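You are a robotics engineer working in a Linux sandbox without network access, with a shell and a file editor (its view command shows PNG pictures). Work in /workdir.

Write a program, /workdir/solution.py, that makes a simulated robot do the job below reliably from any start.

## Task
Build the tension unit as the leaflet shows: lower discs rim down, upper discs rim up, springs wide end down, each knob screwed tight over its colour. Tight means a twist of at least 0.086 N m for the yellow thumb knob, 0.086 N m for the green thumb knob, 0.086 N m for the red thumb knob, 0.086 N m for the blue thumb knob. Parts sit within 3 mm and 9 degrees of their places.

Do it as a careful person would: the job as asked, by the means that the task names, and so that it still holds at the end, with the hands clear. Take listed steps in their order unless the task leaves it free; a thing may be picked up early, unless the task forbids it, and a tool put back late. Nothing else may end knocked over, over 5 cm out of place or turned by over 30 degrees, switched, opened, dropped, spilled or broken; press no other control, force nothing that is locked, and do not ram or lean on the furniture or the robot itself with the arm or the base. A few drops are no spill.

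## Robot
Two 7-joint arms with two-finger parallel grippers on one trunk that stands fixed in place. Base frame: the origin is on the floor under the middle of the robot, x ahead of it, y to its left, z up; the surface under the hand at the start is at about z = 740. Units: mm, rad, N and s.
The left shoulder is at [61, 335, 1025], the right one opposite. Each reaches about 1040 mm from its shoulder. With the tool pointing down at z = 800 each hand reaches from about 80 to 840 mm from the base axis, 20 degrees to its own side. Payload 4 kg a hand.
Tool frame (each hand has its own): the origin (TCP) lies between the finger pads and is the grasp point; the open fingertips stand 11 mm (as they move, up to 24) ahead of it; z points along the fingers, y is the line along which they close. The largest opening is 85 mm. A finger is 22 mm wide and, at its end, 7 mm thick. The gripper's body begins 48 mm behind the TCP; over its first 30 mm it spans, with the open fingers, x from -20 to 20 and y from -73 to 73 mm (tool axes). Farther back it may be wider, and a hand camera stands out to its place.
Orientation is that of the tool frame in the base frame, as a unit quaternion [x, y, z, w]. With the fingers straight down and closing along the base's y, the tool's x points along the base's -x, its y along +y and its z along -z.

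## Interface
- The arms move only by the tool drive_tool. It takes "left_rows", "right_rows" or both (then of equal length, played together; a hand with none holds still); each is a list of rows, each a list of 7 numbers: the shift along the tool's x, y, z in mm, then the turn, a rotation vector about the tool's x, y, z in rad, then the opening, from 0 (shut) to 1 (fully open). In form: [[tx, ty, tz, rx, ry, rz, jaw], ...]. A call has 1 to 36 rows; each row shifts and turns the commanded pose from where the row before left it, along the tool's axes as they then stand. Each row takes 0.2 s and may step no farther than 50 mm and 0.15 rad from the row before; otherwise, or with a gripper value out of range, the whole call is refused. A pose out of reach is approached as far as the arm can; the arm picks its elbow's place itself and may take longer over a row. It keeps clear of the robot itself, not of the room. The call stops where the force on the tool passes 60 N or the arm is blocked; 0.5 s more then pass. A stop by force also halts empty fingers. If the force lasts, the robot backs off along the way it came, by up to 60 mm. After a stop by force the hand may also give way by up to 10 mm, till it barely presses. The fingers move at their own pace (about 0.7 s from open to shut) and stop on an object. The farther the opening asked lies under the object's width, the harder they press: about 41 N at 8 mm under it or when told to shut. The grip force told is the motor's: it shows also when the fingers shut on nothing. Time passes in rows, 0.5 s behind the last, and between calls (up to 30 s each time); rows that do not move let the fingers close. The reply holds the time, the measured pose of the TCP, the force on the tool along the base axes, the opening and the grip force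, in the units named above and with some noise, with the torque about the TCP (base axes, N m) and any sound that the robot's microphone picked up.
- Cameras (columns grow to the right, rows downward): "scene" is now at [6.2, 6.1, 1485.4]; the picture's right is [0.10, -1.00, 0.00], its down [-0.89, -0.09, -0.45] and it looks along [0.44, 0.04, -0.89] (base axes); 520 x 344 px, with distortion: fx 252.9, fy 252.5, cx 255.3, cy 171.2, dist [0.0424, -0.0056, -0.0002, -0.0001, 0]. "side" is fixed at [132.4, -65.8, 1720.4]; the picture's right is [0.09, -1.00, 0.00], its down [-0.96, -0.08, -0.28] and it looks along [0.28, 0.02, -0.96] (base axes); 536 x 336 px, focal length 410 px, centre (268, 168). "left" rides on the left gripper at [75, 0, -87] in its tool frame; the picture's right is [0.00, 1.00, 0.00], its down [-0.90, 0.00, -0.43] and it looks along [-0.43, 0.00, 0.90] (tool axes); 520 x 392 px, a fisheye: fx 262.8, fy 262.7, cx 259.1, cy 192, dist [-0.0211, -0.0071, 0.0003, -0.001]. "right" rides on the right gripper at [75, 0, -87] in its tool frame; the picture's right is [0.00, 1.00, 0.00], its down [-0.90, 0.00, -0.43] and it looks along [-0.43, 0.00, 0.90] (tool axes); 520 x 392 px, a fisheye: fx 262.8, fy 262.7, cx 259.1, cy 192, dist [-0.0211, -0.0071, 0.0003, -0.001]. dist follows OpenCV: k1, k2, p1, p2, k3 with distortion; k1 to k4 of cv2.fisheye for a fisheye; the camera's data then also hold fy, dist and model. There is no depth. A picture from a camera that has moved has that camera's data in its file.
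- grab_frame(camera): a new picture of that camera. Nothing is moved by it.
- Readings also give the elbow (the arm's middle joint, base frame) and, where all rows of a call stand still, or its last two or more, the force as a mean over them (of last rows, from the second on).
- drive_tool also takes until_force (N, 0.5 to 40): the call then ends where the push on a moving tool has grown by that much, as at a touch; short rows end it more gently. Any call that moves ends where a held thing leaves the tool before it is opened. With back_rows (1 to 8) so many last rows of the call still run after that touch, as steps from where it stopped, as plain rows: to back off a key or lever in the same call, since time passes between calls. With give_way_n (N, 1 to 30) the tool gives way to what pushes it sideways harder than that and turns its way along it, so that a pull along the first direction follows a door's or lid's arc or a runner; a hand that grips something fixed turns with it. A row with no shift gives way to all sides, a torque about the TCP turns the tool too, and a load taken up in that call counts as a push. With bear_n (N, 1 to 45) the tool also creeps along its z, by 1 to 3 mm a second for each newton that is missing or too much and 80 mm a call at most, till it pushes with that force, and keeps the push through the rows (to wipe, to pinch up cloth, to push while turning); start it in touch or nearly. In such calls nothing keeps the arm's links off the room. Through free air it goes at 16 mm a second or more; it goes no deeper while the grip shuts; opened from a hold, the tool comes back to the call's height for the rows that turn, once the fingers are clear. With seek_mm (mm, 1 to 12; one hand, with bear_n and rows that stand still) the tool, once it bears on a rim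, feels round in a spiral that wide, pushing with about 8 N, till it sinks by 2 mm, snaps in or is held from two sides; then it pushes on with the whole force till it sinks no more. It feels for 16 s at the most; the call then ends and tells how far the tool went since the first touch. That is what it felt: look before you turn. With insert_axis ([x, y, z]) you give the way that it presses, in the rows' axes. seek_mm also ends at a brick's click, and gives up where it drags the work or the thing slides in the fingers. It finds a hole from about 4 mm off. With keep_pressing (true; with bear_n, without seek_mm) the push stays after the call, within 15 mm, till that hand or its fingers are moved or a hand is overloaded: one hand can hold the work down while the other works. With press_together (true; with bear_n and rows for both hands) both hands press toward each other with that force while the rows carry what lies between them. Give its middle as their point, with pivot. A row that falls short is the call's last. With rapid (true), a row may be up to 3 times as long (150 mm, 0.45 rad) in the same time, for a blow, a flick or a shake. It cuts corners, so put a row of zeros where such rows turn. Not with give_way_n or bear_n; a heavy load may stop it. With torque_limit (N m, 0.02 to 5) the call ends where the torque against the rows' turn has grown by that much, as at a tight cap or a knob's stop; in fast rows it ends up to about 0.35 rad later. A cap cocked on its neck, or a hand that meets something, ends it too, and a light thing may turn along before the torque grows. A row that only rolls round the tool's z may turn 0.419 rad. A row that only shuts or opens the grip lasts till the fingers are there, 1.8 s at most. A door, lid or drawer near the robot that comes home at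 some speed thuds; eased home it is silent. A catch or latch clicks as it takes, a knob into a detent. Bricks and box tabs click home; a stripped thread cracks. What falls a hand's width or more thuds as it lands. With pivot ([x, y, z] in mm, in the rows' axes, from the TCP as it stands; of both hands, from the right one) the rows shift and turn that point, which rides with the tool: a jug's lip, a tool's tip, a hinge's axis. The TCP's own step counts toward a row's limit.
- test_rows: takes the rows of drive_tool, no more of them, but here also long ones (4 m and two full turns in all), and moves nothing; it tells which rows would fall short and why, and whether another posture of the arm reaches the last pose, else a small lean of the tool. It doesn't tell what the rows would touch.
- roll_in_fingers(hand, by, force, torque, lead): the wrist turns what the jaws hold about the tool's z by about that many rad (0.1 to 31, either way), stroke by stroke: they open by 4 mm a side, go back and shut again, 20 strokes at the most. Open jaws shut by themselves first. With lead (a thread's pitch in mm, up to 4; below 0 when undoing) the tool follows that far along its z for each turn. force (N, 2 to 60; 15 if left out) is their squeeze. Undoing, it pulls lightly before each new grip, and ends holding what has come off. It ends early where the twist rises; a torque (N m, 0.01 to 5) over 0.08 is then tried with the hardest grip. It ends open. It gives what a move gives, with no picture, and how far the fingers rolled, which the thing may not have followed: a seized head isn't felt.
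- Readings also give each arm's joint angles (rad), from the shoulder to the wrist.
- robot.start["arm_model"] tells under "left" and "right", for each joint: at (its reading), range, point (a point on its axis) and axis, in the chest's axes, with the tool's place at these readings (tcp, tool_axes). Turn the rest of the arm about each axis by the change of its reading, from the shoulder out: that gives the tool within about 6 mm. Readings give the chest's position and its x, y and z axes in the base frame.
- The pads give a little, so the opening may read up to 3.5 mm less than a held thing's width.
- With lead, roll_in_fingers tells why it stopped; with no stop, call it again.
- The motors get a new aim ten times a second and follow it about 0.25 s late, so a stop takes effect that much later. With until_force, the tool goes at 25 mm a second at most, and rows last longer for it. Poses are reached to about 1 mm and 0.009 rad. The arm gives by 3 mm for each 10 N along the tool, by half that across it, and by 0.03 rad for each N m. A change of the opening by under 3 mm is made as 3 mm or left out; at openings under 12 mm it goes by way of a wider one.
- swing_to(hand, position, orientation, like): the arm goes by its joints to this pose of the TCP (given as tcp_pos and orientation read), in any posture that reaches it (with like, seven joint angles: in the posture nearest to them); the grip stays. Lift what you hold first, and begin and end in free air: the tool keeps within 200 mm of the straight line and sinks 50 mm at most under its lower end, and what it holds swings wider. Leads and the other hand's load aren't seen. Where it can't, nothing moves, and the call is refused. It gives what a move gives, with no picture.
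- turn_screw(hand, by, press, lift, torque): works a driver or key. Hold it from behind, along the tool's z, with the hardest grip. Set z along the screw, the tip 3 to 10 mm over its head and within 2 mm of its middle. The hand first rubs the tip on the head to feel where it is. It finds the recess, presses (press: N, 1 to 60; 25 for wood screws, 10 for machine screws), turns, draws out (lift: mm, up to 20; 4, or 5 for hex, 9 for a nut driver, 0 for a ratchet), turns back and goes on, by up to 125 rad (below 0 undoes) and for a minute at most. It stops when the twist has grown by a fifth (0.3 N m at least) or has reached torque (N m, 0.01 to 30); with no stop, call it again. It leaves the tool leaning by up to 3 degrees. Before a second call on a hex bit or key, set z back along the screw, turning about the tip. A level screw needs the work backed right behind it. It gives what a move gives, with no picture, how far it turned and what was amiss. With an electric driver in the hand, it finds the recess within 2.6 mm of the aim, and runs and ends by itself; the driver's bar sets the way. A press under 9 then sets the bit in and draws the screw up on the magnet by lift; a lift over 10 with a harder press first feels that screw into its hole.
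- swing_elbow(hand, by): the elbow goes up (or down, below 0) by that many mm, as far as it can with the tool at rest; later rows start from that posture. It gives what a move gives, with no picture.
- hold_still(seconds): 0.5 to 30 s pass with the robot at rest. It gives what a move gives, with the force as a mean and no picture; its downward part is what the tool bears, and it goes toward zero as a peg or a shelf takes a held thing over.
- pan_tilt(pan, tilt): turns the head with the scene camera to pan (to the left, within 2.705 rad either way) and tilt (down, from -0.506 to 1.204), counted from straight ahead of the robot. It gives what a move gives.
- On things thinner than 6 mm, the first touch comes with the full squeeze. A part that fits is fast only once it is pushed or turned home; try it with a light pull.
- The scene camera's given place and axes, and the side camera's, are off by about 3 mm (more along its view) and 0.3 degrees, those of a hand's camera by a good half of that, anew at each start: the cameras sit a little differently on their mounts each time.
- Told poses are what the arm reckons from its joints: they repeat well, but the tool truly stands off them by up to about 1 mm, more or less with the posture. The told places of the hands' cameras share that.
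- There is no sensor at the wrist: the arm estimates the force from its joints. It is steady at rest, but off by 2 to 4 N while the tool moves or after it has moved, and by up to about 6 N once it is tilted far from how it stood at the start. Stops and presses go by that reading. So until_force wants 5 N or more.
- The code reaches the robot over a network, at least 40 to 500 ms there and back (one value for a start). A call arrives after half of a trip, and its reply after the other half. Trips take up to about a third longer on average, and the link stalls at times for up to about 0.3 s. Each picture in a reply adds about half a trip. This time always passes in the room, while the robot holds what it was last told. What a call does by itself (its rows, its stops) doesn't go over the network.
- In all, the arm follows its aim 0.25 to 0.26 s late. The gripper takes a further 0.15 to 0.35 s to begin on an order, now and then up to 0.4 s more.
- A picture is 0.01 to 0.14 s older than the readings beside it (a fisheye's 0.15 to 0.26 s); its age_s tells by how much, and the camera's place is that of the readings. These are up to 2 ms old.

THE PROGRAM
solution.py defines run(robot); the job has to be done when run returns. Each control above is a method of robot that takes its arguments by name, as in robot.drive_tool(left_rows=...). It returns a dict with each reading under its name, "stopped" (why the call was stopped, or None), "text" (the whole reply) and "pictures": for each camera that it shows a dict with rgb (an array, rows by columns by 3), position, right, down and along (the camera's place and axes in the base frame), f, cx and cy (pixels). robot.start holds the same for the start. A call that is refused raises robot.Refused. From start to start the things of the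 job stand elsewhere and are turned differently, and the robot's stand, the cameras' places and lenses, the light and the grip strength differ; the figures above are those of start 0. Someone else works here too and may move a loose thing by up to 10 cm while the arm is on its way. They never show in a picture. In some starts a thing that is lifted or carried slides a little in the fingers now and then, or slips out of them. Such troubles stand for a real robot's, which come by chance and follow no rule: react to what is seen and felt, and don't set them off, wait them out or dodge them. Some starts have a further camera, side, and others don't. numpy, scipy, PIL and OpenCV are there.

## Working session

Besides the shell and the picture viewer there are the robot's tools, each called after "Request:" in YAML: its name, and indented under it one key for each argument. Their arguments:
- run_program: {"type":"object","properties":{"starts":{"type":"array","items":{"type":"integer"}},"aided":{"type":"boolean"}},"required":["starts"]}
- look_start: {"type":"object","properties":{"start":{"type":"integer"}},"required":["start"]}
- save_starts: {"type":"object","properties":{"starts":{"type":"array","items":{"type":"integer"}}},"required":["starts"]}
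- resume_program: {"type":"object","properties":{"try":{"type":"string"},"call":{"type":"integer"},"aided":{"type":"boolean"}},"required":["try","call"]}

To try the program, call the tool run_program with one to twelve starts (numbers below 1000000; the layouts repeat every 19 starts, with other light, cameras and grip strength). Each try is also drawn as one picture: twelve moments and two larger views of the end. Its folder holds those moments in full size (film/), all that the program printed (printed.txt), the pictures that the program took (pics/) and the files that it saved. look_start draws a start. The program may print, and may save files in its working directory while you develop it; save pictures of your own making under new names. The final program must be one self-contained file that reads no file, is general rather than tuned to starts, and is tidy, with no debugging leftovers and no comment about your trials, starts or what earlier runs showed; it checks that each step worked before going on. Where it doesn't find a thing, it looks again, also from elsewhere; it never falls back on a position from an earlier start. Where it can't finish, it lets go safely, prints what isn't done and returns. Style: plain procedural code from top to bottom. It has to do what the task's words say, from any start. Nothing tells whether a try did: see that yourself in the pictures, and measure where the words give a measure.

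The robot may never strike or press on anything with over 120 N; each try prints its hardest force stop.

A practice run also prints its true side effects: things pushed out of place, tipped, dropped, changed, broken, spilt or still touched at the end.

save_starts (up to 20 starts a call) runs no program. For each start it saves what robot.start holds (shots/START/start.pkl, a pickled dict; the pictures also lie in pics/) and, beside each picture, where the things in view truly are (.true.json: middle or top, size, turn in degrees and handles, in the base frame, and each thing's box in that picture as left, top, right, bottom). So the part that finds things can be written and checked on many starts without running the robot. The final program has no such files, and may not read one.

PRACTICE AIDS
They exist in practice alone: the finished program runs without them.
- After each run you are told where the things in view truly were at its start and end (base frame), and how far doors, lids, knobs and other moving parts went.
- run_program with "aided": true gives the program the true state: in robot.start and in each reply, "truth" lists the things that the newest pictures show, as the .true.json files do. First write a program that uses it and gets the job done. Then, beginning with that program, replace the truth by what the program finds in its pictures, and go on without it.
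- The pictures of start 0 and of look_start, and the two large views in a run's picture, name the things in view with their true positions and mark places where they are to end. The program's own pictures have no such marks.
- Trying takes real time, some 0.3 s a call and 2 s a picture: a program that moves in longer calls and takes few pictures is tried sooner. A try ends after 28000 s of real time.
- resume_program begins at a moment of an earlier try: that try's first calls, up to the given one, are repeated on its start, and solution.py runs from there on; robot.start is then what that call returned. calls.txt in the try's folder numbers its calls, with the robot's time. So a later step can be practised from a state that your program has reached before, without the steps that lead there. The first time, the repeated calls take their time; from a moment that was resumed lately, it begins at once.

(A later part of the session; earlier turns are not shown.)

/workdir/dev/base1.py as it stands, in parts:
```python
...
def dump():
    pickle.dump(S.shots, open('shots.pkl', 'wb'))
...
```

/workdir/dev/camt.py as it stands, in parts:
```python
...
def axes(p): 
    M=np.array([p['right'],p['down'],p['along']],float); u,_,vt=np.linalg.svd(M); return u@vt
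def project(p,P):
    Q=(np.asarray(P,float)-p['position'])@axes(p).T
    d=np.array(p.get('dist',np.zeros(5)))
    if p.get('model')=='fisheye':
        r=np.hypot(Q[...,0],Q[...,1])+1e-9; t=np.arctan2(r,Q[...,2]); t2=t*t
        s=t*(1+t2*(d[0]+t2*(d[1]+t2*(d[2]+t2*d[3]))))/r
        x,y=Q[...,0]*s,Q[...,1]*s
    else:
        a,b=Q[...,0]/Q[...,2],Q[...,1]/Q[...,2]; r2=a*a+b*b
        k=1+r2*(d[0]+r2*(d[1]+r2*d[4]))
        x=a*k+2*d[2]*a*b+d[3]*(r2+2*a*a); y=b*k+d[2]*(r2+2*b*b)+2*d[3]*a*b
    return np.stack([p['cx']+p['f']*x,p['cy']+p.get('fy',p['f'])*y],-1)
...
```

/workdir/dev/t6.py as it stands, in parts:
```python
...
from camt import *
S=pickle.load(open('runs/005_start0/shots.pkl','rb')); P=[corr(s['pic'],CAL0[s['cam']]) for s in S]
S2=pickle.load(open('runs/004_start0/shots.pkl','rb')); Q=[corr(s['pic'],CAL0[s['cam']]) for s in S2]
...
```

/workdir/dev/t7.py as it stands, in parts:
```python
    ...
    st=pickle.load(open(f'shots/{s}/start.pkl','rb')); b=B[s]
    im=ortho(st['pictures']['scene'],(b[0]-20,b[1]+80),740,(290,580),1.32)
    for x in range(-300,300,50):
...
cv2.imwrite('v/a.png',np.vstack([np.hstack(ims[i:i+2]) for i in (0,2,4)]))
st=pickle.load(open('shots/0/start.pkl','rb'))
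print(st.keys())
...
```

View /workdir/v/a.png

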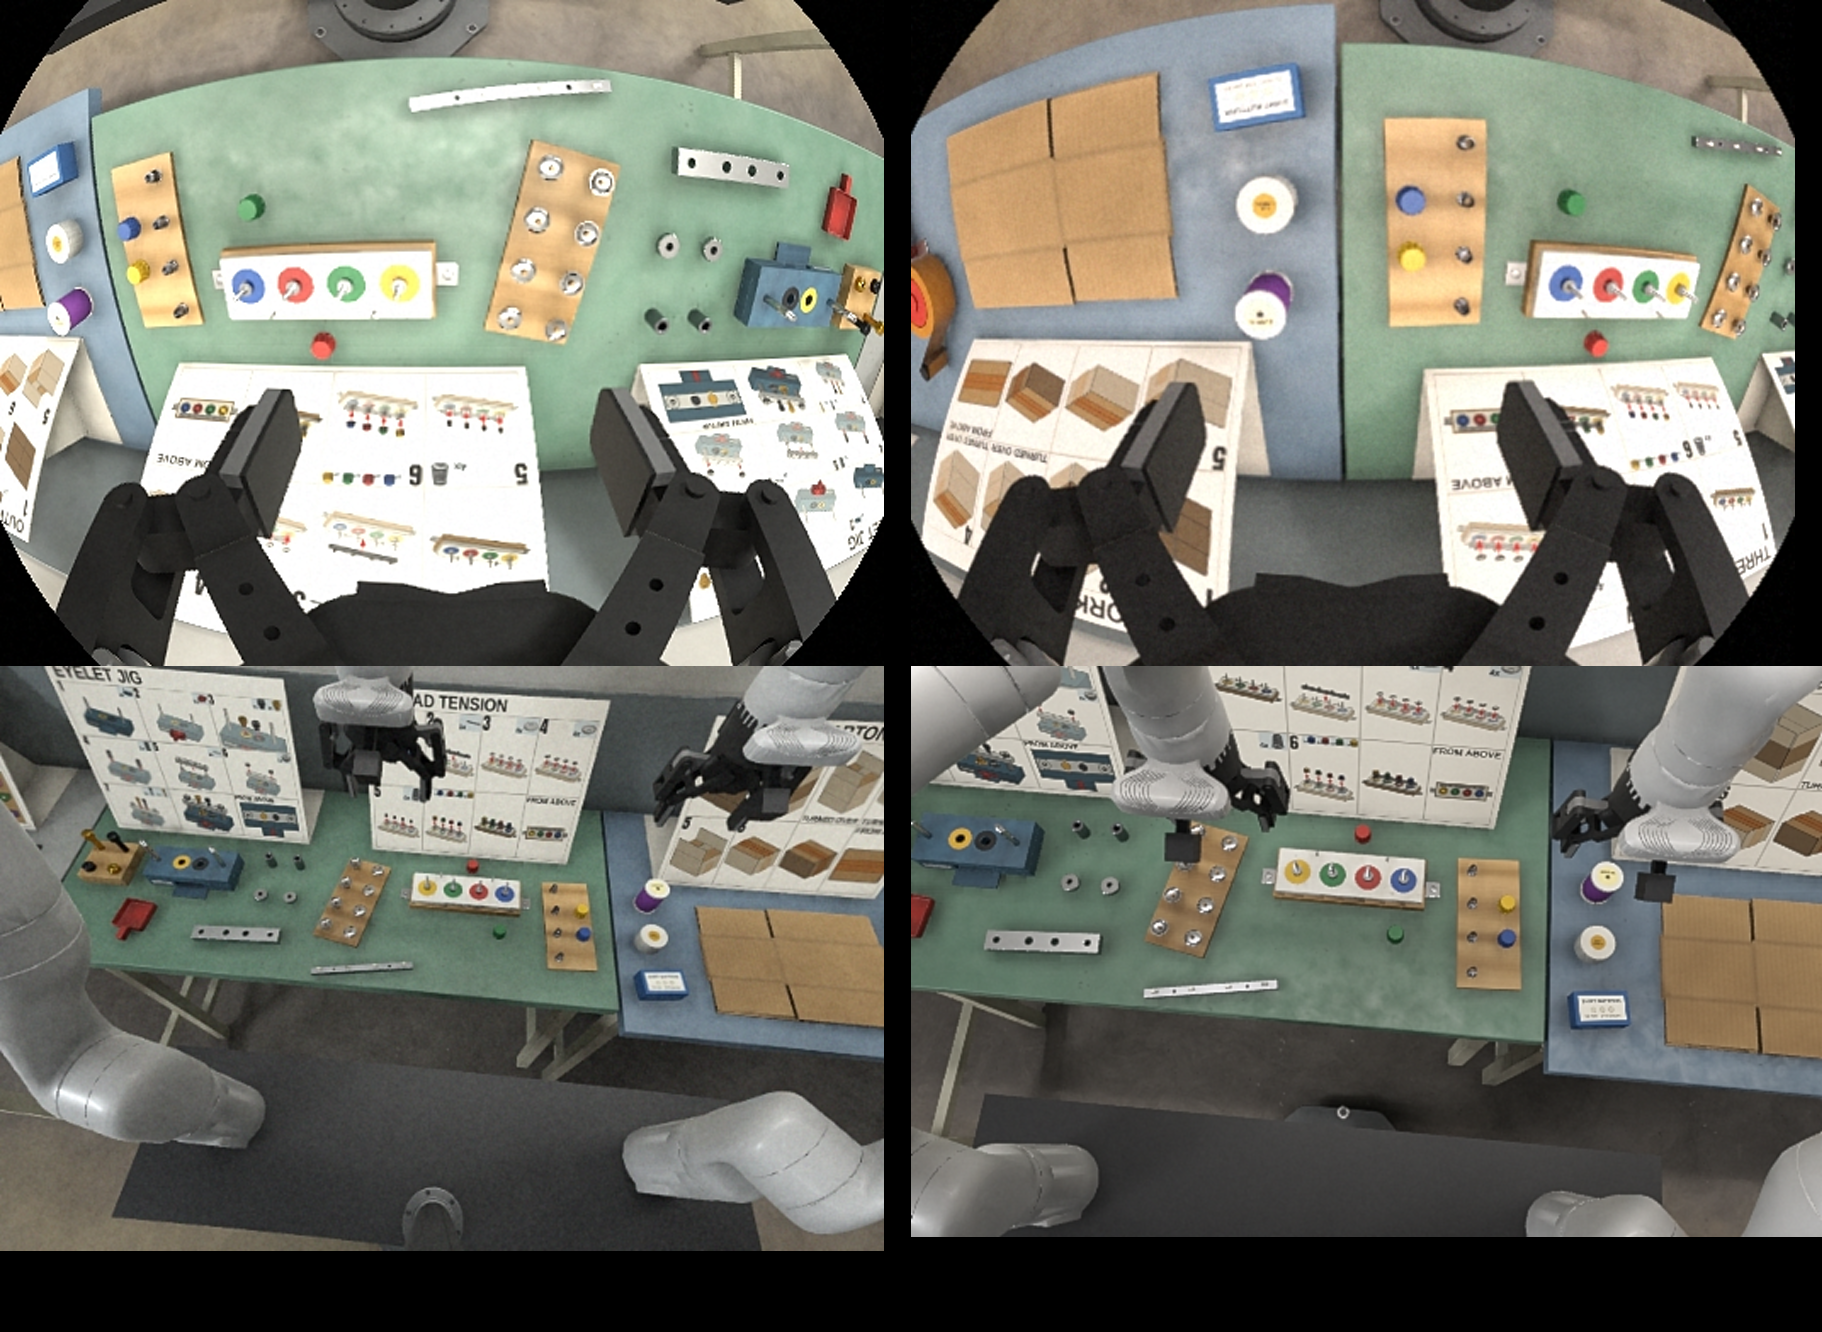

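```bash
cd /workdir; ls runs/005_start0/pics | head; cat runs/005_start0/pics/$(ls runs/005_start0/pics | grep json | tail -3 | head -1); echo; cat > dev/t9.py <<'E'
import sys; sys.path.insert(0,'dev')
from camt import *
import glob,json
S=pickle.load(open('runs/005_start0/shots.pkl','rb'))
p=S[-1]['pic']; print({k:v for k,v in p.items() if k!='rgb'})
f=sorted(glob.glob('runs/005_start0/pics/*.png'))[-1]; print(f,(cv2.imread(f)[...,::-1]==p['rgb']).all(), open(f.replace('.png','.json')).read())
st=pickle.load(open('shots/0/start.pkl','rb')); p=st['pictures']['scene']; print({k:v for k,v in p.items() if k!='rgb'}); print({k:v for k,v in st['pictures']['side'].items() if k!='rgb'})
def r(uv): 
    d=np.array([(uv[0]-p['cx'])/p['f'],(uv[1]-p['cy'])/p['fy'],1]); d[:2]/=1+.0424*(d[0]**2+d[1]**2); return d@axes(p)
d=r(np.array([568,197])/1.7); A=p['position']+d*(740-p['position'][2])/d[2]
d=r(np.array([610,36])/1.7); B=p['position']+d*(A[1]-p['position'][1])/d[1]; print(A,B,np.degrees(np.arctan2(B[0]-A[0],B[2]-A[2])))
E
python3 dev/t9.py; grep -i joint runs/004_start0/printed.txt | head -30; head -20 runs/004_start0/printed.txt | cut -c1-250; df -h /workdir | tail -1
```

```text
000_left.json
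000_left.png
000_right.json
000_right.png
000_scene.json
000_scene.png
000_side.json
000_side.png
006_left.json
006_left.png
{"position": [363.9, -83.1, 966.2], "right": [-0.0005, 1.0, -0.0059], "down": [0.902, 0.003, 0.4319], "along": [0.4319, -0.0051, -0.902], "f": 262.8, "cx": 259.1, "cy": 192.0, "fy": 262.7, "dist": [-0.0211, -0.0071, 0.0003, -0.001], "model": "fisheye", "age_s": 0.249}
{'position': array([441.3,  16.2, 916.4]), 'right': array([-0.0054,  1.    , -0.0025]), 'down': array([0.9026, 0.0059, 0.4304]), 'along': array([ 4.304e-01,  1.000e-04, -9.026e-01]), 'f': 262.8, 'cx': 259.1, 'cy': 192.0, 'fy': 262.7, 'dist': array([-0.0211, -0.0071,  0.0003, -0.001 ]), 'model': 'fisheye', 'age_s': 0.245}
runs/005_start0/pics/150_right.png True {"position": [441.3, 16.2, 916.4], "right": [-0.0054, 1.0, -0.0025], "down": [0.9026, 0.0059, 0.4304], "along": [0.4304, 0.0001, -0.9026], "f": 262.8, "cx": 259.1, "cy": 192.0, "fy": 262.7, "dist": [-0.0211, -0.0071, 0.0003, -0.001], "model": "fisheye", "age_s": 0.245}
{'position': array([   6.2,    6.1, 1485.4]), 'right': array([ 0.0981, -0.9952,  0.    ]), 'down': array([-0.8905, -0.0878, -0.4465]), 'along': array([ 0.4443,  0.0438, -0.8948]), 'f': 252.9, 'cx': 255.3, 'cy': 171.2, 'fy': 252.5, 'dist': array([ 0.0424, -0.0056, -0.0002, -0.0001,  0.    ]), 'model': 'radial', 'age_s': 0.102}
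{'position': array([ 132.4,  -65.8, 1720.4]), 'right': array([ 0.0879, -0.9961,  0.    ]), 'down': array([-0.9572, -0.0845, -0.2767]), 'along': array([ 0.2756,  0.0243, -0.961 ]), 'f': 409.7, 'cx': 268.0, 'cy': 168.0, 'age_s': 0.103}
[ 631.05626166 -223.18884729  740.        ] [ 762.039332   -223.18884729 1005.85755693] 26.228609687414597
move right [ 400 -420 1050] -> [ 400.7 -419.6 1050.6] err [0.7 0.4 0.6] [ 0.    -0.002  0.   ] None t 2.2 [] F [0.1, -0.8, 0.1] op 85.1
move left [517. -10. 916.] -> [518.  -10.3 916.7] err [ 1.  -0.3  0.7] [0. 0. 0.] None t 4.6 [] F [0.8, 0.9, 0.4] op 85.1
move left [532. -10. 846.] -> [531.8 -10.6 846.2] err [-0.2 -0.6  0.2] [0. 0. 0.] None t 6.4 [] F [1.4, 3.1, -0.8] op 85.1
  hold [531.6 -10.4 845.2] [0.0, 1.0, 0.0, 0.0] 7.6 [1.3, 3.0, -0.3] 85.1
move left [532.  40. 826.] -> [531.7  40.1 826.7] err [-0.3  0.1  0.7] [-0.004  0.     0.   ] None t 8.9 [] F [0.2, -0.3, -0.3] op 85.1
  hold [531.7  40.  826.7] [0.0, 1.0, 0.0, 0.0] 10.1 [0.4, -0.1, -1.1] 85.1
move left [532. -60. 826.] -> [531.8 -59.1 825.2] err [-0.2  0.9 -0.8] [0.004 0.    0.002] None t 11.6 [] F [1.5, 1.1, -0.1] op 85.1
  hold [531.6 -59.6 825.6] [0.0, 1.0, 0.0, 0.0] 12.8 [1.1, 1.0, 0.1] 85.1
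move left [497. -10. 826.] -> [497.5 -10.  826.1] err [0.5 0.  0.1] [-0.002 -0.004  0.   ] None t 14.1 [] F [0.2, 0.5, 1.0] op 85.1
  hold [497.5 -10.  826.1] [0.0, 1.0, 0.0, 0.0] 15.3 [0.5, 0.1, 1.5] 85.1
move left [557. -10. 896.] -> [556.5  -9.9 895.2] err [-0.5  0.1 -0.8] [-0.002  0.002  0.   ] None t 16.8 [] F [2.5, 0.8, 0.2] op 85.1
  hold [556.5  -9.9 895.5] [0.0, 1.0, 0.0, 0.0] 18.0 [2.7, 0.8, 0.5] 85.1
move left [532. -10. 846.] -> [532.5 -10.3 846.9] err [ 0.5 -0.3  0.9] [0.     0.     0.0042] None t 19.9 [] F [2.2, -0.2, 0.1] op 85.1
  hold [532.8 -10.6 846.6] [-0.344, 0.939, 0.001, 0.0] 21.1 [2.9, 0.1, 0.5] 85.1
move left [517.   5. 846.] -> [516.9   4.4 846.2] err [-0.1 -0.6  0.2] [-0.0028  0.0002  0.0023] None t 23.0 [] F [1.3, -1.0, -0.3] op 85.1
  hold [516.4   4.9 845.7] [-0.644, 0.765, -0.001, 0.0] 24.2 [1.5, 0.9, 0.4] 85.1
move left [532. -10. 846.] -> [531.5 -10.  846.2] err [-0.5  0.   0.2] [ 0.      0.     -0.0049] None t 28.1 [] F [2.6, 0.4, 1.0] op 85.1
  hold [531.5  -9.9 846.4] [0.344, 0.939, 0.001, 0.0] 29.2 [2.5, 0.4, 1.0] 85.1
move left [517. -25. 846.] -> [518.6 -23.2 845.5] err [ 1.6  1.8 -0.5] [-0.0031  0.0026  0.0546] None t 31.8 [] F [0.8, 1.7, -0.6] op 85.1
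  hold [518.3 -23.4 845.7] [0.623, 0.782, -0.001, 0.0] 33.0 [0.8, 1.7, -0.4] 85.1
/dev/vda        252G  1.6G   80G   2% /
```

```bash
cd /workdir; sed -n 19,24p runs/004_start0/printed.txt | cut -c1-250; grep -n "move right" runs/004_start0/printed.txt | cut -c1-200 | head -16; sed -n 1,200p runs/008_start0/printed.txt | cut -c1-330 | head -40
```

```text
move left [517. -25. 846.] -> [518.6 -23.2 845.5] err [ 1.6  1.8 -0.5] [-0.0031  0.0026  0.0546] None t 31.8 [] F [0.8, 1.7, -0.6] op 85.1
  hold [518.3 -23.4 845.7] [0.623, 0.782, -0.001, 0.0] 33.0 [0.8, 1.7, -0.4] 85.1
move left [517. -10. 836.] -> [517.8 -10.2 836.2] err [ 0.8 -0.2  0.2] [-0.0024  0.0013  0.0016] None t 36.0 [] F [1.7, 0.1, 1.2] op 85.1
  hold [517.6 -10.  835.8] [0.0, 0.98, 0.0, 0.198] 37.2 [1.7, 0.2, 1.1] 85.1
move left [532. -10. 846.] -> [531.6  -9.4 846.3] err [-0.4  0.6  0.3] [ 0.     0.002 -0.002] None t 38.7 [] F [1.9, -0.8, 0.3] op 85.1
  hold [531.4  -9.6 846.1] [0.001, 1.0, 0.0, 0.001] 39.9 [1.7, -0.8, 0.1] 85.1
1:move right [ 400 -420 1050] -> [ 400.7 -419.6 1050.6] err [0.7 0.4 0.6] [ 0.    -0.002  0.   ] None t 2.2 [] F [0.1, -0.8, 0.1] op 85.1
58:move right [517. -10. 916.] -> [516.4 -11.8 914.9] err [-0.6 -1.8 -1.1] [ 0.    -0.002  0.   ] None t 85.4 [] F [-1.3, -1.6, 0.1] op 85.1
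59:move right [532. -10. 846.] -> [531.   -9.3 845.5] err [-1.   0.7 -0.5] [0.    0.004 0.   ] None t 86.5 [] F [-1.5, -0.9, 1.3] op 85.1
61:move right [532.  40. 826.] -> [531.8  40.3 825.5] err [-0.2  0.3 -0.5] [-0.004  0.002  0.002] None t 89.2 [] F [0.4, -1.7, 1.8] op 85.1
63:move right [532. -60. 826.] -> [532.7 -58.3 825.7] err [ 0.7  1.7 -0.3] [-0.002  0.002  0.002] None t 92.6 [] F [-0.3, -1.6, 0.3] op 85.1
65:move right [497. -10. 826.] -> [496.7 -10.7 825.9] err [-0.3 -0.7 -0.1] [ 0.    -0.006  0.   ] None t 95.8 [] F [1.0, -3.6, -0.4] op 85.1
67:move right [557. -10. 896.] -> [557.3 -10.4 896.2] err [ 0.3 -0.4  0.2] [0.004 0.002 0.   ] None t 98.6 [] F [-3.5, -1.9, -2.3] op 85.1
69:move right [532. -10. 846.] -> [531.7  -9.5 845.7] err [-0.3  0.5 -0.3] [ 0.0012  0.0026 -0.0066] None t 101.9 [] F [0.5, -1.3, -0.5] op 85.1
71:move right [517.   5. 846.] -> [517.9   4.5 846.1] err [ 0.9 -0.5  0.1] [ 0.0031  0.0026 -0.0402] None t 105.6 [] F [-0.4, -1.7, 0.8] op 85.1
73:move right [532. -10. 846.] -> [532.4 -10.2 845.4] err [ 0.4 -0.2 -0.6] [-0.0056  0.0021 -0.0023] None t 110.7 [] F [-0.4, -0.3, 1.4] op 85.1
75:move right [517. -25. 846.] -> [516.6 -25.1 846.5] err [-0.4 -0.1  0.5] [ 0.0018 -0.0041 -0.0079] None t 113.8 [] F [-0.3, -2.2, 0.9] op 85.1
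77:move right [517. -10. 836.] -> [517.7 -10.3 835.7] err [ 0.7 -0.3 -0.3] [-0.0008 -0.0026  0.0039] None t 118.1 [] F [0.5, -0.5, 0.9] op 85.1
79:move right [532. -10. 846.] -> [530.8  -9.7 846.2] err [-1.2  0.3  0.2] [0.006 0.    0.002] None t 120.8 [] F [0.1, -0.7, 0.6] op 85.1
81:move right [517.  10. 836.] -> [517.3   9.9 835.6] err [ 0.3 -0.1 -0.4] [ 0.002 -0.002  0.002] None t 123.1 [] F [-1.9, -2.5, 0.7] op 85.1
86:move right [517.  10. 836.] -> [517.4  10.  836. ] err [0.4 0.  0. ] [-0.006  0.006 -0.008] None t 130.0 [] F [-1.1, -4.0, 0.3] op 85.1
87:move right [517.  10. 836.] -> [517.2   9.9 836. ] err [ 0.2 -0.1  0. ] [ 0.004 -0.002  0.002] None t 130.8 [] F [-0.8, -3.0, 0.3] op 85.1
t: 338.4
left_tcp_pos: [399.4, 399.3, 999.5]
left_orientation: [-0.001, 1.0, 0.001, 0.0]
left_wrist_force: [1.1, 0.8, 1.3]
left_mean force: [1.09, 0.8, 1.34]
left_ft_torque: [0.02, 0.2, 0.1]
left_opening: 34.0
left_grip_force: 0.0
left_joint angles: [-1.016, 0.279, -1.011, 1.834, 0.258, 1.168, 3.058]
left_elbow: [111.0, 427.9, 1431.0]
right_tcp_pos: [517.2, 15.6, 827.0]
right_orientation: [1.0, 0.002, -0.006, -0.016]
right_wrist_force: [-0.2, -1.1, 2.5]
right_mean force: [-0.03, -1.18, 2.57]
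right_ft_torque: [0.08, -0.07, 0.08]
right_opening: 35.5
right_grip_force: 0.1
right_joint angles: [0.618, 0.826, -0.017, 1.333, -0.023, 0.976, -0.613]
right_elbow: [314.8, -155.0, 1310.0]
chest position: [-0.2, -0.1, 1024.7]
chest axes: [[1.0, 0.0, 0.0], [0.0, 1.0, 0.0], [0.0, 0.0, 1.0]]
head pan, tilt: [0.098, 1.108]
grip right [517.2  15.5 827.1] dcmd [ 0.  -0.1  0.1] [-2.   -0.    0.01] t 339.9 F [-0.3, -1.0, 2.9] T [-0.08, -0.11, 0.12] op 23.6 40.1 None []
0 -0.47 0.03 0.4 23.6 [] [(-153.0, [797.0, 815.0])] -152.6
1 -0.44 0.0 1.1 23.6 [] [(-154.0, [797.0, 815.0])] -154.3
2 -0.41 0.06 0.8 23.6 [] [(-156.0, [797.0, 815.0])] -156.3
3 -0.38 0.07 1.4 23.6 [] [(-158.0, [797.0, 815.0])] -157.9
4 -0.35 0.07 2.3 23.6 [] [(-159.0, [797.0, 815.0])] -159.5
5 -0.32 0.09 0.1 23.6 [] [(-161.0, [797.0, 815.0])] -161.4
6 -0.29 0.13 -0.2 23.6 [] [(-163.0, [797.0, 815.0])] -162.8
7 -0.26 0.08 0.5 23.6 [] [(-165.0, [797.0, 815.0])] -164.7
8 -0.23 0.03 2.0 23.6 [] [(-166.0, [797.0, 815.0])] -166.2
9 -0.2 0.06 0.5 23.6 [] [(-168.0, [797.0, 815.0])] -168.1
10 -0.17 0.05 -1.3 23.6 [] [(-170.0, [797.0, 815.0])] -169.8
11 -0.14 -0.04 -0.7 23.6 [] [(-172.0, [797.0, 815.0])] -171.6
12 -0.11 0.03 -0.3 23.6 [] [(-173.0, [797.0, 815.0])] -173.3
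13 -0.08 0.12 -0.5 23.6 [] [(-175.0, [797.0, 815.0])] -175.3
14 -0.05 0.11 0.0 23.6 [] [(-177.0, [797.0, 815.0])] -176.8
15 -0.02 0.07 -0.4 23.6 [] [(-178.0, [797.0, 815.0])] -178.5
16 0.01 0.08 0.0 23.6 [] [(-180.0, [797.0, 815.0])] -180.0
```

```bash
mkdir -p /workdir/src; cd /workdir; cat > src/a_head.py <<'E'
"""Builds the thread tension unit: eyelet bar, lower discs, upper discs, springs, thumb knobs.

Lengths are in mm and angles in rad, in the robot's base frame. A hand pose is the array
(x, y, z, yaw, pitch): yaw turns the downward tool about the vertical, and pitch swings the
fingers away from the hand camera's side.
"""
from types import SimpleNamespace

import cv2
import numpy as np
from scipy.optimize import least_squares
from scipy.spatial.transform import Rotation

# The robot.
HANDS = ('left', 'right')
SIDE = {'left': 1, 'right': -1}
SHOULDER = {'left': np.array([60., 330., 1025.]), 'right': np.array([60., -330., 1025.])}
WRIST = 309.5           # from the TCP back to the wrist's centre
REACH = 715.            # from the shoulder to the wrist's centre, with some bend left
TIP = 24.               # the nearly shut fingertips stand this far ahead of the TCP
FULL_OPENING = 85.
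DOWN = np.diag([-1., 1., -1.])
UP = np.array([0., 0., 1.])

# The unit; heights are above the table.
NOMINAL_TABLE = 740.
PLATE, POST_TOP, PIN_TOP = 28., 64.5, 42.
POST_PITCH, RING_RADIUS, PINS_BEHIND = 52., 19.4, 29.
HOVER = 100.            # TCP height at which fingers and load clear everything on the table


class Failed(Exception):
    """A step did not work."""


E
cat > src/b_cam.py <<'E'
# ---------------------------------------------------------------- cameras

def make_view(picture, mount=np.zeros(6)):
    """A picture with its camera; mount corrects the told place by a shift and a turn."""
    u, _, vt = np.linalg.svd(np.array([picture['right'], picture['down'], picture['along']], float))
    axes = u @ vt
    return SimpleNamespace(
        rgb=np.asarray(picture['rgb'], np.float32),
        origin=np.array(picture['position'], float) + mount[:3] @ axes,
        axes=Rotation.from_rotvec(mount[3:]).as_matrix() @ axes,
        focal=np.array([picture['f'], picture.get('fy', picture['f'])]),
        centre=np.array([picture['cx'], picture['cy']]),
        dist=np.array(picture.get('dist', np.zeros(5)), float),
        fisheye=picture.get('model') == 'fisheye')


def project(view, points):
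    """The pixels at which points appear."""
    q = (np.asarray(points, float) - view.origin) @ view.axes.T
    radius = np.hypot(q[..., 0], q[..., 1]) + 1e-9
    angle = np.minimum(np.arctan2(radius, q[..., 2]), 1.45)
    r = angle if view.fisheye else np.tan(np.minimum(angle, 1.1))
    k = view.dist
    bend = 1 + r ** 2 * (k[0] + r ** 2 * (k[1] + view.fisheye * r ** 2 * (k[2] + r ** 2 * k[3])))
    return view.centre + view.focal * q[..., :2] * (r * bend / radius)[..., None]


def rays(view, pixels):
    """The directions in which a hand camera's pixels look."""
    xy = (np.asarray(pixels, float) - view.centre) / view.focal
    radius = np.hypot(xy[..., 0], xy[..., 1]) + 1e-12
    t, k = radius, view.dist
    for _ in range(6):
        t = radius / (1 + t ** 2 * (k[0] + t ** 2 * (k[1] + t ** 2 * (k[2] + t ** 2 * k[3]))))
    return np.concatenate([xy * (np.sin(t) / radius)[..., None], np.cos(t)[..., None]], -1) @ view.axes


def on_level(view, pixels, z):
    """Where the rays of pixels meet the level z."""
    d = rays(view, pixels)
    return view.origin + d * ((z - view.origin[2]) / d[..., 2])[..., None]


def sample(image, pixels):
    """An image's values at a two-dimensional array of pixels; 0 outside of it."""
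    pixels = np.asarray(pixels, np.float32)
    return cv2.remap(image, pixels[..., 0], pixels[..., 1], cv2.INTER_LINEAR)


def level_grid(low, high, z, cell):
    """Points on the level z, with x along the rows and y along the columns."""
    x, y = np.meshgrid(np.arange(low[0], high[0], cell), np.arange(low[1], high[1], cell), indexing='ij')
    return np.stack([x, y, np.full_like(x, z)], -1)


def heading(angle):
    return np.stack([np.cos(angle), np.sin(angle), np.zeros_like(angle)], -1)


def ring_kernel(inner, outer, cell):
    n = int(outer / cell) + 1
    radius = np.hypot(*np.mgrid[-n:n + 1, -n:n + 1]) * cell
    kernel = ((radius >= inner) & (radius <= outer)).astype(np.float32)
    return kernel / kernel.sum()


def saturation(rgb):
    return 1 - rgb.min(-1) / (rgb.max(-1) + 1e-3)


E
cat > src/c_move.py <<'E'
# ---------------------------------------------------------------- arms

def tool_axes(pose):
    return Rotation.from_euler('ZY', [pose[3], -pose[4]]).as_matrix() @ DOWN


def make_pose(point, yaw, pitch=0.):
    return np.array([*point, yaw, pitch], float)


def raised(pose, by):
    return pose + [0, 0, by, 0, 0]


def at_height(pose, z):
    return np.array([pose[0], pose[1], z, pose[3], pose[4]])


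def azimuth(hand, point):
    return np.arctan2(point[1] - SHOULDER[hand][1], point[0] - SHOULDER[hand][0])


def wrist_yaw(hand, point, roll):
    """The yaw with the wrist rolled that far (0 to 2 pi) from the end of its range."""
    return azimuth(hand, point) + SIDE[hand] * roll


def stretch(hand, pose):
    """How far the wrist's centre is from the shoulder."""
    return np.linalg.norm(pose[:3] - WRIST * tool_axes(pose)[:, 2] - SHOULDER[hand])


def within_reach(hand, pose):
    """The pose, drawn toward the shoulder until the arm reaches it."""
    while stretch(hand, pose) > REACH - 10:
        pose = pose - 5 * np.r_[heading(azimuth(hand, pose)), 0, 0]
    return pose


def measured(job, hand):
    """The TCP's place and axes as last read."""
    return (np.array(job.reading[hand + '_tcp_pos'], float),
            Rotation.from_quat(job.reading[hand + '_orientation']).as_matrix())


def opening(job, hand):
    return job.reading[hand + '_opening']


def adopt_measured(job, hand):
    """Takes the measured pose as the commanded one, as the robot does after a stop."""
    arm = job.arms[hand]
    arm.place, arm.axes = measured(job, hand)
    yaw = np.arctan2(-arm.axes[0, 1], arm.axes[1, 1])
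    yaw = arm.pose[3] + (yaw - arm.pose[3] + np.pi) % (2 * np.pi) - np.pi
    arm.pose = make_pose(arm.place, yaw, np.arctan2(arm.axes[:, 2] @ heading(yaw), -arm.axes[2, 2]))


def drive(job, hand, rows, **options):
    """Plays rows of six numbers with the present jaw; returns why they stopped, if they did."""
    jaw = job.arms[hand].jaw / FULL_OPENING
    rows = [[float(v) for v in row] + [jaw] for row in rows]
    for first in range(0, len(rows), 36):
        job.reading = job.robot.drive_tool(**{hand + '_rows': rows[first:first + 36]}, **options)
        if job.reading['stopped']:
            break
    return job.reading['stopped']


def move(job, hand, *poses, jaw=None, step=45., rest=0, **options):
    """Moves along straight lines through poses; returns whether the last one was reached."""
    arm = job.arms[hand]
    if jaw is not None:
        arm.jaw = jaw
    rows = []
    for goal in poses:
        change = goal - arm.pose
        count = int(np.ceil(max(np.linalg.norm(change[:3]) / step, np.hypot(*change[3:]) / .13, .1)))
        for pose in np.linspace(arm.pose, goal, count + 1)[1:]:
            axes = tool_axes(pose)
            rows.append([*(pose[:3] - arm.place) @ arm.axes, *Rotation.from_matrix(arm.axes.T @ axes).as_rotvec()])
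            arm.place, arm.axes = pose[:3], axes
        arm.pose = goal
        rows.append([0] * 6)
    stopped = drive(job, hand, rows[:-1] + [[0] * 6] * rest, **options)
    place, axes = measured(job, hand)
    turn = Rotation.from_matrix(axes @ arm.axes.T).as_rotvec()
    if stopped or np.linalg.norm(place - arm.place) > 4 or np.linalg.norm(turn) > .03:
        adopt_measured(job, hand)
        return False
    arm.place = arm.place + .35 * (place - arm.place)
    arm.axes = Rotation.from_rotvec(.35 * turn).as_matrix() @ arm.axes
    return True


def set_jaw(job, hand, width):
    job.arms[hand].jaw = width
    drive(job, hand, [[0] * 6])


def park(job, hand):
    """Lifts a hand and takes it to its own side, out of the other one's way."""
    place = np.array([290., SIDE[hand] * 590., job.table + 270])
    pose = job.arms[hand].pose
    if np.linalg.norm(pose[:3] - place) > 20:
        move(job, hand, at_height(pose, max(pose[2], job.table + 180)),
             make_pose(place, wrist_yaw(hand, place, .6)))


def take_picture(job, hand):
    return job.robot.grab_frame(camera=hand)['pictures'][hand]


E
cat > src/d_base.py <<'E'
# ---------------------------------------------------------------- the base

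def post_places(base):
    """The four rings' centres from the base's (x, y, z, yaw), leftmost first."""
    return base[:3] + np.outer([1.5, .5, -.5, -1.5], POST_PITCH * heading(base[3] + np.pi / 2))


def spot_base(view):
    """The best match of four coloured rings in a row on white: its score and (x, y, z, yaw)."""
    cell = 2.
    grid = level_grid((250, -350), (860, 560), NOMINAL_TABLE + PLATE, cell)
    brightness = view.rgb.min(-1)
    low, high = np.percentile(brightness, [88, 97])
    white = np.median(view.rgb[(brightness >= low) & (brightness <= high)], 0)
    top = sample(view.rgb, project(view, grid)) / white
    colourful = saturation(top) * (top.max(-1) > .2)
    pale = np.minimum(top.min(-1), .8) * (colourful < .25)
    ring = (cv2.filter2D(np.minimum(colourful, .6), -1, ring_kernel(9, 17, cell))
            + cv2.filter2D(pale, -1, ring_kernel(22, 29, cell)))
    best = 0, None
    for yaw in np.radians(np.arange(-40, 41, 2)):
        row = np.min([cv2.warpAffine(ring, np.float32([[1, 0, -dy], [0, 1, -dx]]), ring.shape[::-1])
                      for dx, dy, _ in post_places(np.array([0, 0, 0, yaw])) / cell], 0)
        if row.max() > best[0]:
            best = row.max(), np.r_[grid[np.unravel_index(row.argmax(), row.shape)], yaw]
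    return best


def ring_edges(view, base, span):
    """Pixels on the rings' outlines, found within span of where base puts them, and their rings."""
    spokes = heading(np.linspace(0, 2 * np.pi, 60, endpoint=False))
    radii = RING_RADIUS + np.arange(-span, span + .1, .2)
    pixels, rings = [], []
    for index, centre in enumerate(post_places(base)):
        rgb = sample(view.rgb, project(view, centre + spokes[:, None] * radii[:, None]))
        inner, outer = rgb[:, :4].mean(1), rgb[:, -4:].mean(1)
        clean = (saturation(inner) > saturation(outer) + .2) & (outer.min(1) > inner.min(1) + 40)
        paleness = rgb.min(-1)
        share = (paleness - inner.min(1)[:, None]) / (outer.min(1) - inner.min(1) + 1e-3)[:, None]
        edge = radii[-1] + .1 - .2 * np.clip(share, -.1, 1.1).sum(1)
        pixels.append(project(view, centre + spokes * edge[:, None])[clean])
        rings += [index] * clean.sum()
    return np.concatenate(pixels), np.array(rings, int)


def fit_base(pictures, base):
    """The base's pose and the camera's mounting error that explain the rings in all pictures."""
    x = np.r_[base, np.zeros(6)]
    for span in (7, 4, 2.5, 2.5):
        edges = [ring_edges(make_view(picture, x[4:]), x[:4], span) for picture in pictures]
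        if sum(len(rings) > 50 for _, rings in edges) < 3:
            raise Failed('the rings of the base are not seen')

        def misfit(x):
            gaps = [np.linalg.norm(on_level(make_view({**picture, 'rgb': 0}, x[4:]), pixels, x[2])
                                   - post_places(x[:4])[rings], axis=1) - RING_RADIUS
                    for picture, (pixels, rings) in zip(pictures, edges)]
            return np.concatenate(gaps + [x[4:7] * .2, x[7:] * 80])

        fit = least_squares(misfit, x, loss='soft_l1', f_scale=.3, x_scale=[1, 1, 1, .01, 1, 1, 1, .01, .01, .01])
        x = fit.x
    if np.median(abs(fit.fun)) > .5:
        raise Failed('the rings of the base do not fit')
    return x[:4], x[4:]


def calibrate(job, hand, base):
    """Looks at the rings from several sides, to learn where this arm finds the base and its camera."""
    pictures = []
    for ahead, aside, height, roll, pitch in ((-15, 0, 85, .2, .35), (10, -45, 80, .3, 0), (0, 45, 130, 1., 0),
                                              (0, 0, 85, 1.7, 0), (-5, -15, 85, 2.4, 0)):
        point = base[:3] + [ahead, SIDE[hand] * aside, height]
        move(job, hand, within_reach(hand, make_pose(point, wrist_yaw(hand, point, roll), pitch)), jaw=FULL_OPENING, rest=1)
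        pictures.append(take_picture(job, hand))
    arm = job.arms[hand]
    arm.base, arm.mount = fit_base(pictures, base)
    return pictures


E
cat > dev/harness.py <<'E'


# ---- dev harness
import time as _time
np.set_printoptions(suppress=True, precision=2, linewidth=200)
class _Spy:
    def __init__(s, robot):
        s._r = robot; s.start = robot.start; s.Refused = robot.Refused; s.n = 0; s.truth = []
    def __getattr__(s, name):
        f = getattr(s._r, name)
        def call(**kw):
            r = f(**kw); s.n += 1
            if 'truth' in r: s.truth = r['truth']
            if name == 'grab_frame':
                print('   #%d pic %s t=%s' % (s.n, kw['camera'], r.get('t'))); return r
            h = kw.get('hand') or ('left' if 'left_rows' in kw else 'right')
            extra = [l for l in r['text'].split('\n') if not l.startswith(('t:', 'left', 'right', 'chest', 'head', 'truth'))]
            if h + '_tcp_pos' not in r: print('   #%d' % s.n, name, r['text']); return r
            R = Rotation.from_quat(r[h + '_orientation']).as_matrix()
            print('   #%d t=%.1f %s %s n=%d %s' % (s.n, r['t'], name[:5], h[0], len(kw.get(h + '_rows', [])), {k: v for k, v in kw.items() if 'rows' not in k and k != 'hand'} or ''),
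                  r[h + '_tcp_pos'], 'yaw %.3f z(%.3f %.3f)' % (np.arctan2(-R[0, 1], R[1, 1]), R[0, 2], R[1, 2]), 'op', r[h + '_opening'], 'g', r[h + '_grip_force'],
                  'F', r[h + '_wrist_force'], 'Tz', r[h + '_ft_torque'][2], 'q7', r[h + '_joint angles'][6], [e[:110] for e in extra] or '')
            return r
        return call
_run = run
def run(robot):
    _run(_Spy(robot))
    print('cpu', round(_time.process_time(), 1)); print(('.' * 100 + '\n') * 22)
E
cat > dev/collect1.py <<'E'
import json
def run(robot):
    job = SimpleNamespace(robot=robot, reading=robot.start, table=NOMINAL_TABLE, arms={})
    for hand in HANDS:
        job.arms[hand] = SimpleNamespace(pose=np.zeros(5), jaw=opening(job, hand) * 0 + 85, base=None, mount=np.zeros(6))
        adopt_measured(job, hand)
    found = [spot_base(make_view(p)) for p in robot.start['pictures'].values()]
    print('base', list(zip(robot.start['pictures'], found)))
    base = max(found, key=lambda f: f[0])[1]
    things = list(robot.start['truth']); log = []
    def pic(hand, tag, thing=None):
        take_picture(job, hand); log.append(dict(n=robot.n, hand=hand, tag=tag, thing=thing, truth=robot.truth, pose=list(job.arms[hand].pose), jaw=opening(job,hand)))
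        for t in robot.truth:
            if not any(o['name'] == t['name'] and np.hypot(*np.subtract(o['centre'], t['centre'])[:2]) < 5 for o in things): things.append(t)
    try:
        for hand in HANDS:
            park(job, 'left' if hand == 'right' else 'right')
            if hand == 'right': move(job, hand, within_reach(hand, make_pose(base[:3] + [-60, -100, 200], wrist_yaw(hand, base, .4))))
            try: calibrate(job, hand, base)
            except Failed as e: print('CALFAIL', e)
            print('CAL', hand, job.arms[hand].base, job.arms[hand].mount[:3], np.degrees(job.arms[hand].mount[3:]))
            log.append(dict(tag='cal', hand=hand, base=list(job.arms[hand].base), mount=list(job.arms[hand].mount), n=robot.n))
            for dx, dy in {'left': [(0, 40), (-20, 200), (-110, 280), (-110, 60)], 'right': [(-100, -60), (-90, -220), (30, -240)]}[hand]:
                point = np.array([base[0] + dx, base[1] + dy, job.table + 240])
                move(job, hand, within_reach(hand, make_pose(point, wrist_yaw(hand, point, .2))), rest=1); pic(hand, 'survey')
            if hand == 'left':
                discs = [t for t in things if 'disc' in t['name']]
                todo = [t for t in things if 'bar' in t['name']] + [discs[i] for i in (0, 3, 5, 6)]
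            else:
                springs = [t for t in things if 'spring' in t['name']]
                todo = springs[:2] + [t for t in things if 'knob' in t['name']]
            for k, t in enumerate(todo):
                point = np.array([*t['centre'][:2], job.table + HOVER])
                far = point[0] > base[0] + 50
                rolls = (1.3, .2) if k % 2 else (.2, 1.3)
                for roll in rolls:
                    pose = make_pose(point + [0, 0, 40 * (point[0] > base[0] + 120)], wrist_yaw(hand, point, roll))
                    move(job, hand, within_reach(hand, pose), jaw=40, rest=1); pic(hand, 'close', t)
            move(job, hand, raised(job.arms[hand].pose, 60), jaw=85)
        for rows in ([[20, 0, 0, 0, 0, .4, 1]], [[0, 0, -1, 0, 0, .4, 1]]):
            try: robot.drive_tool(right_rows=rows)
            except robot.Refused as e: print('REFUSED', e)
        print(robot.test_rows(right_rows=[[0, 0, 0, 0, 0, -3, 1], [-700, 0, 0, 0, 0, 0, 1]]))
    finally:
        json.dump(log, open('log.json', 'w'))
E
cat src/a_head.py src/b_cam.py src/c_move.py src/d_base.py > dev/core.py; cat > dev/t10.py <<'E'
import sys,pickle,time; sys.path.insert(0,'dev')
from core import *
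np.set_printoptions(suppress=True,precision=2,linewidth=200)
for s in range(19):
    st=pickle.load(open(f'shots/{s}/start.pkl','rb')); t=time.time()
    print(s,[(k,round(float(b[0]),2),b[1][[0,1,3]]) for k,p in st['pictures'].items() for b in [spot_base(make_view(p))]],round(time.time()-t,1))
S=pickle.load(open('runs/004_start0/shots.pkl','rb'))
for h in HANDS:
    P=[s['pic'] for s in S if s['cam']==h and s['tag']=='cal']
    for sub in (range(11),(9,1,4,5,6),(9,2,4,7,8)):
        t=time.time();b,m=fit_base([P[i] for i in sub],np.array([514,-7,768,0.02]));print(h,b,m[:3],np.degrees(m[3:]),time.time()-t)
E
python3 dev/t10.py
```

```text
0 [('scene', 1.11, array([520.,  -6.,   0.])), ('right', 1.11, array([512., -14.,   0.])), ('left', 1.11, array([516., -10.,   0.])), ('side', 1.12, array([520.,  -6.,   0.]))] 0.4
1 [('scene', 1.06, array([520.,  92.,   0.])), ('right', 1.1, array([518.,  90.,   0.])), ('left', 1.1, array([520.,  88.,   0.])), ('side', 1.14, array([516.,  96.,   0.]))] 0.4
2 [('scene', 1.12, array([472.,  48.,   0.])), ('right', 1.07, array([468.,  46.,   0.])), ('left', 1.07, array([468.,  38.,   0.])), ('side', 1.09, array([472.,  42.,   0.]))] 0.4
3 [('scene', 1.08, array([574., 240.,   0.])), ('right', 0.89, array([ 336.  , -230.  ,   -0.07])), ('left', 1.13, array([564., 238.,   0.])), ('side', 1.11, array([570., 238.,   0.]))] 0.4
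4 [('scene', 1.06, array([524.,  92.,   0.])), ('right', 1.1, array([518.,  84.,   0.])), ('left', 1.11, array([514.,  90.,   0.])), ('side', 1.16, array([518.,  86.,   0.]))] 0.4
5 [('scene', 1.09, array([468.,  90.,   0.])), ('right', 1.13, array([468.,  90.,   0.])), ('left', 1.14, array([466.,  90.,   0.])), ('side', 1.12, array([468.,  88.,   0.]))] 0.4
6 [('scene', 1.08, array([476., 196.,   0.])), ('right', 1.1, array([470., 192.,   0.])), ('left', 1.11, array([468., 188.,   0.])), ('side', 1.11, array([466., 196.,   0.]))] 0.4
7 [('scene', 1.09, array([570.,  44.,   0.])), ('right', 1.09, array([564.,  40.,   0.])), ('left', 1.13, array([564.,  40.,   0.])), ('side', 1.13, array([568.,  38.,   0.]))] 0.4
8 [('scene', 1.08, array([726.,  90.,   0.])), ('right', 0.95, array([592.  , 118.  ,   0.21])), ('left', 0.86, array([850.  , 132.  ,   0.07])), ('side', 1.11, array([720.,  94.,   0.]))] 0.4
9 [('scene', 1.1, array([472., 190.,   0.])), ('right', 1.15, array([468., 182.,   0.])), ('left', 1.11, array([464., 190.,   0.])), ('side', 1.13, array([468., 192.,   0.]))] 0.4
10 [('scene', 1.07, array([524., 138.,   0.])), ('right', 1.1, array([518., 136.,   0.])), ('left', 1.12, array([516., 140.,   0.])), ('side', 1.14, array([520., 146.,   0.]))] 0.4
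11 [('scene', 1.04, array([472., 146.,   0.])), ('right', 1.09, array([470., 140.,   0.])), ('left', 1.12, array([464., 142.,   0.])), ('side', 1.14, array([470., 142.,   0.]))] 0.4
12 [('scene', 1.04, array([514.,  38.,   0.])), ('right', 1.08, array([514.,  40.,   0.])), ('left', 1.16, array([516.,  40.,   0.])), ('side', 1.15, array([516.,  42.,   0.]))] 0.4
13 [('scene', 1.08, array([514.,  88.,   0.])), ('right', 1.13, array([516.,  86.,   0.])), ('left', 1.14, array([518.,  86.,   0.])), ('side', 1.17, array([526.,  92.,   0.]))] 0.4
14 [('scene', 1.07, array([466., 140.,   0.])), ('right', 1.06, array([466., 144.,   0.])), ('left', 1.18, array([468., 140.,   0.])), ('side', 1.16, array([468., 140.,   0.]))] 0.4
15 [('scene', 1.08, array([522., 184.,   0.])), ('right', 1.15, array([516., 190.,   0.])), ('left', 1.17, array([516., 190.,   0.])), ('side', 1.19, array([510., 190.,   0.]))] 0.4
16 [('scene', 1.03, array([472., 188.,   0.])), ('right', 1.15, array([466., 188.,   0.])), ('left', 1.15, array([468., 190.,   0.])), ('side', 1.17, array([468., 194.,   0.]))] 0.4
17 [('scene', 1.08, array([522., 142.,   0.])), ('right', 1.1, array([514., 138.,   0.])), ('left', 1.08, array([518., 138.,   0.])), ('side', 1.06, array([516., 134.,   0.]))] 0.4
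18 [('scene', 1.06, array([520.,  94.,   0.])), ('right', 1.09, array([514.,  88.,   0.])), ('left', 1.14, array([516.,  88.,   0.])), ('side', 0.85, array([644.  , -18.  ,  -0.03]))] 0.4
left [517.61 -10.74 768.08   0.  ] [-1.9  -0.21 -0.39] [ 0.29 -0.09 -0.16] 0.4027106761932373
left [517.51 -10.71 768.16   0.  ] [-2.14 -0.3  -0.67] [ 0.33 -0.2  -0.13] 0.20655345916748047
left [517.59 -10.8  768.16   0.  ] [-2.32 -0.24 -0.29] [ 0.31 -0.21 -0.15] 0.19438743591308594
right [517.09 -10.01 767.87   0.  ] [ 0.03  2.7  -0.53] [ 0.11 -0.12 -0.3 ] 0.3869938850402832
right [517.26  -9.96 767.71   0.01] [-0.7   2.41 -0.42] [ 0.22 -0.36 -0.14] 0.18171286582946777
right [516.87 -10.05 768.02   0.  ] [-0.72  2.66 -0.63] [ 0.11 -0.31 -0.31] 0.17453551292419434
```

```bash
cd /workdir; python3 - <<'E'
s=open('src/d_base.py').read()
s=s.replace("""    arm = job.arms[hand]
    arm.base, arm.mount = fit_base(pictures, base)
""","""    matches = sorted((spot_base(make_view(picture)) for picture in pictures), key=lambda match: -match[0])
    arm = job.arms[hand]
    arm.base, arm.mount = fit_base(pictures, np.median([base for _, base in matches[:3]], 0))
""")
open('src/d_base.py','w').write(s)
E
cat src/a_head.py src/b_cam.py src/c_move.py src/d_base.py dev/collect1.py dev/harness.py > solution.py
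```

```text
(no output)
```

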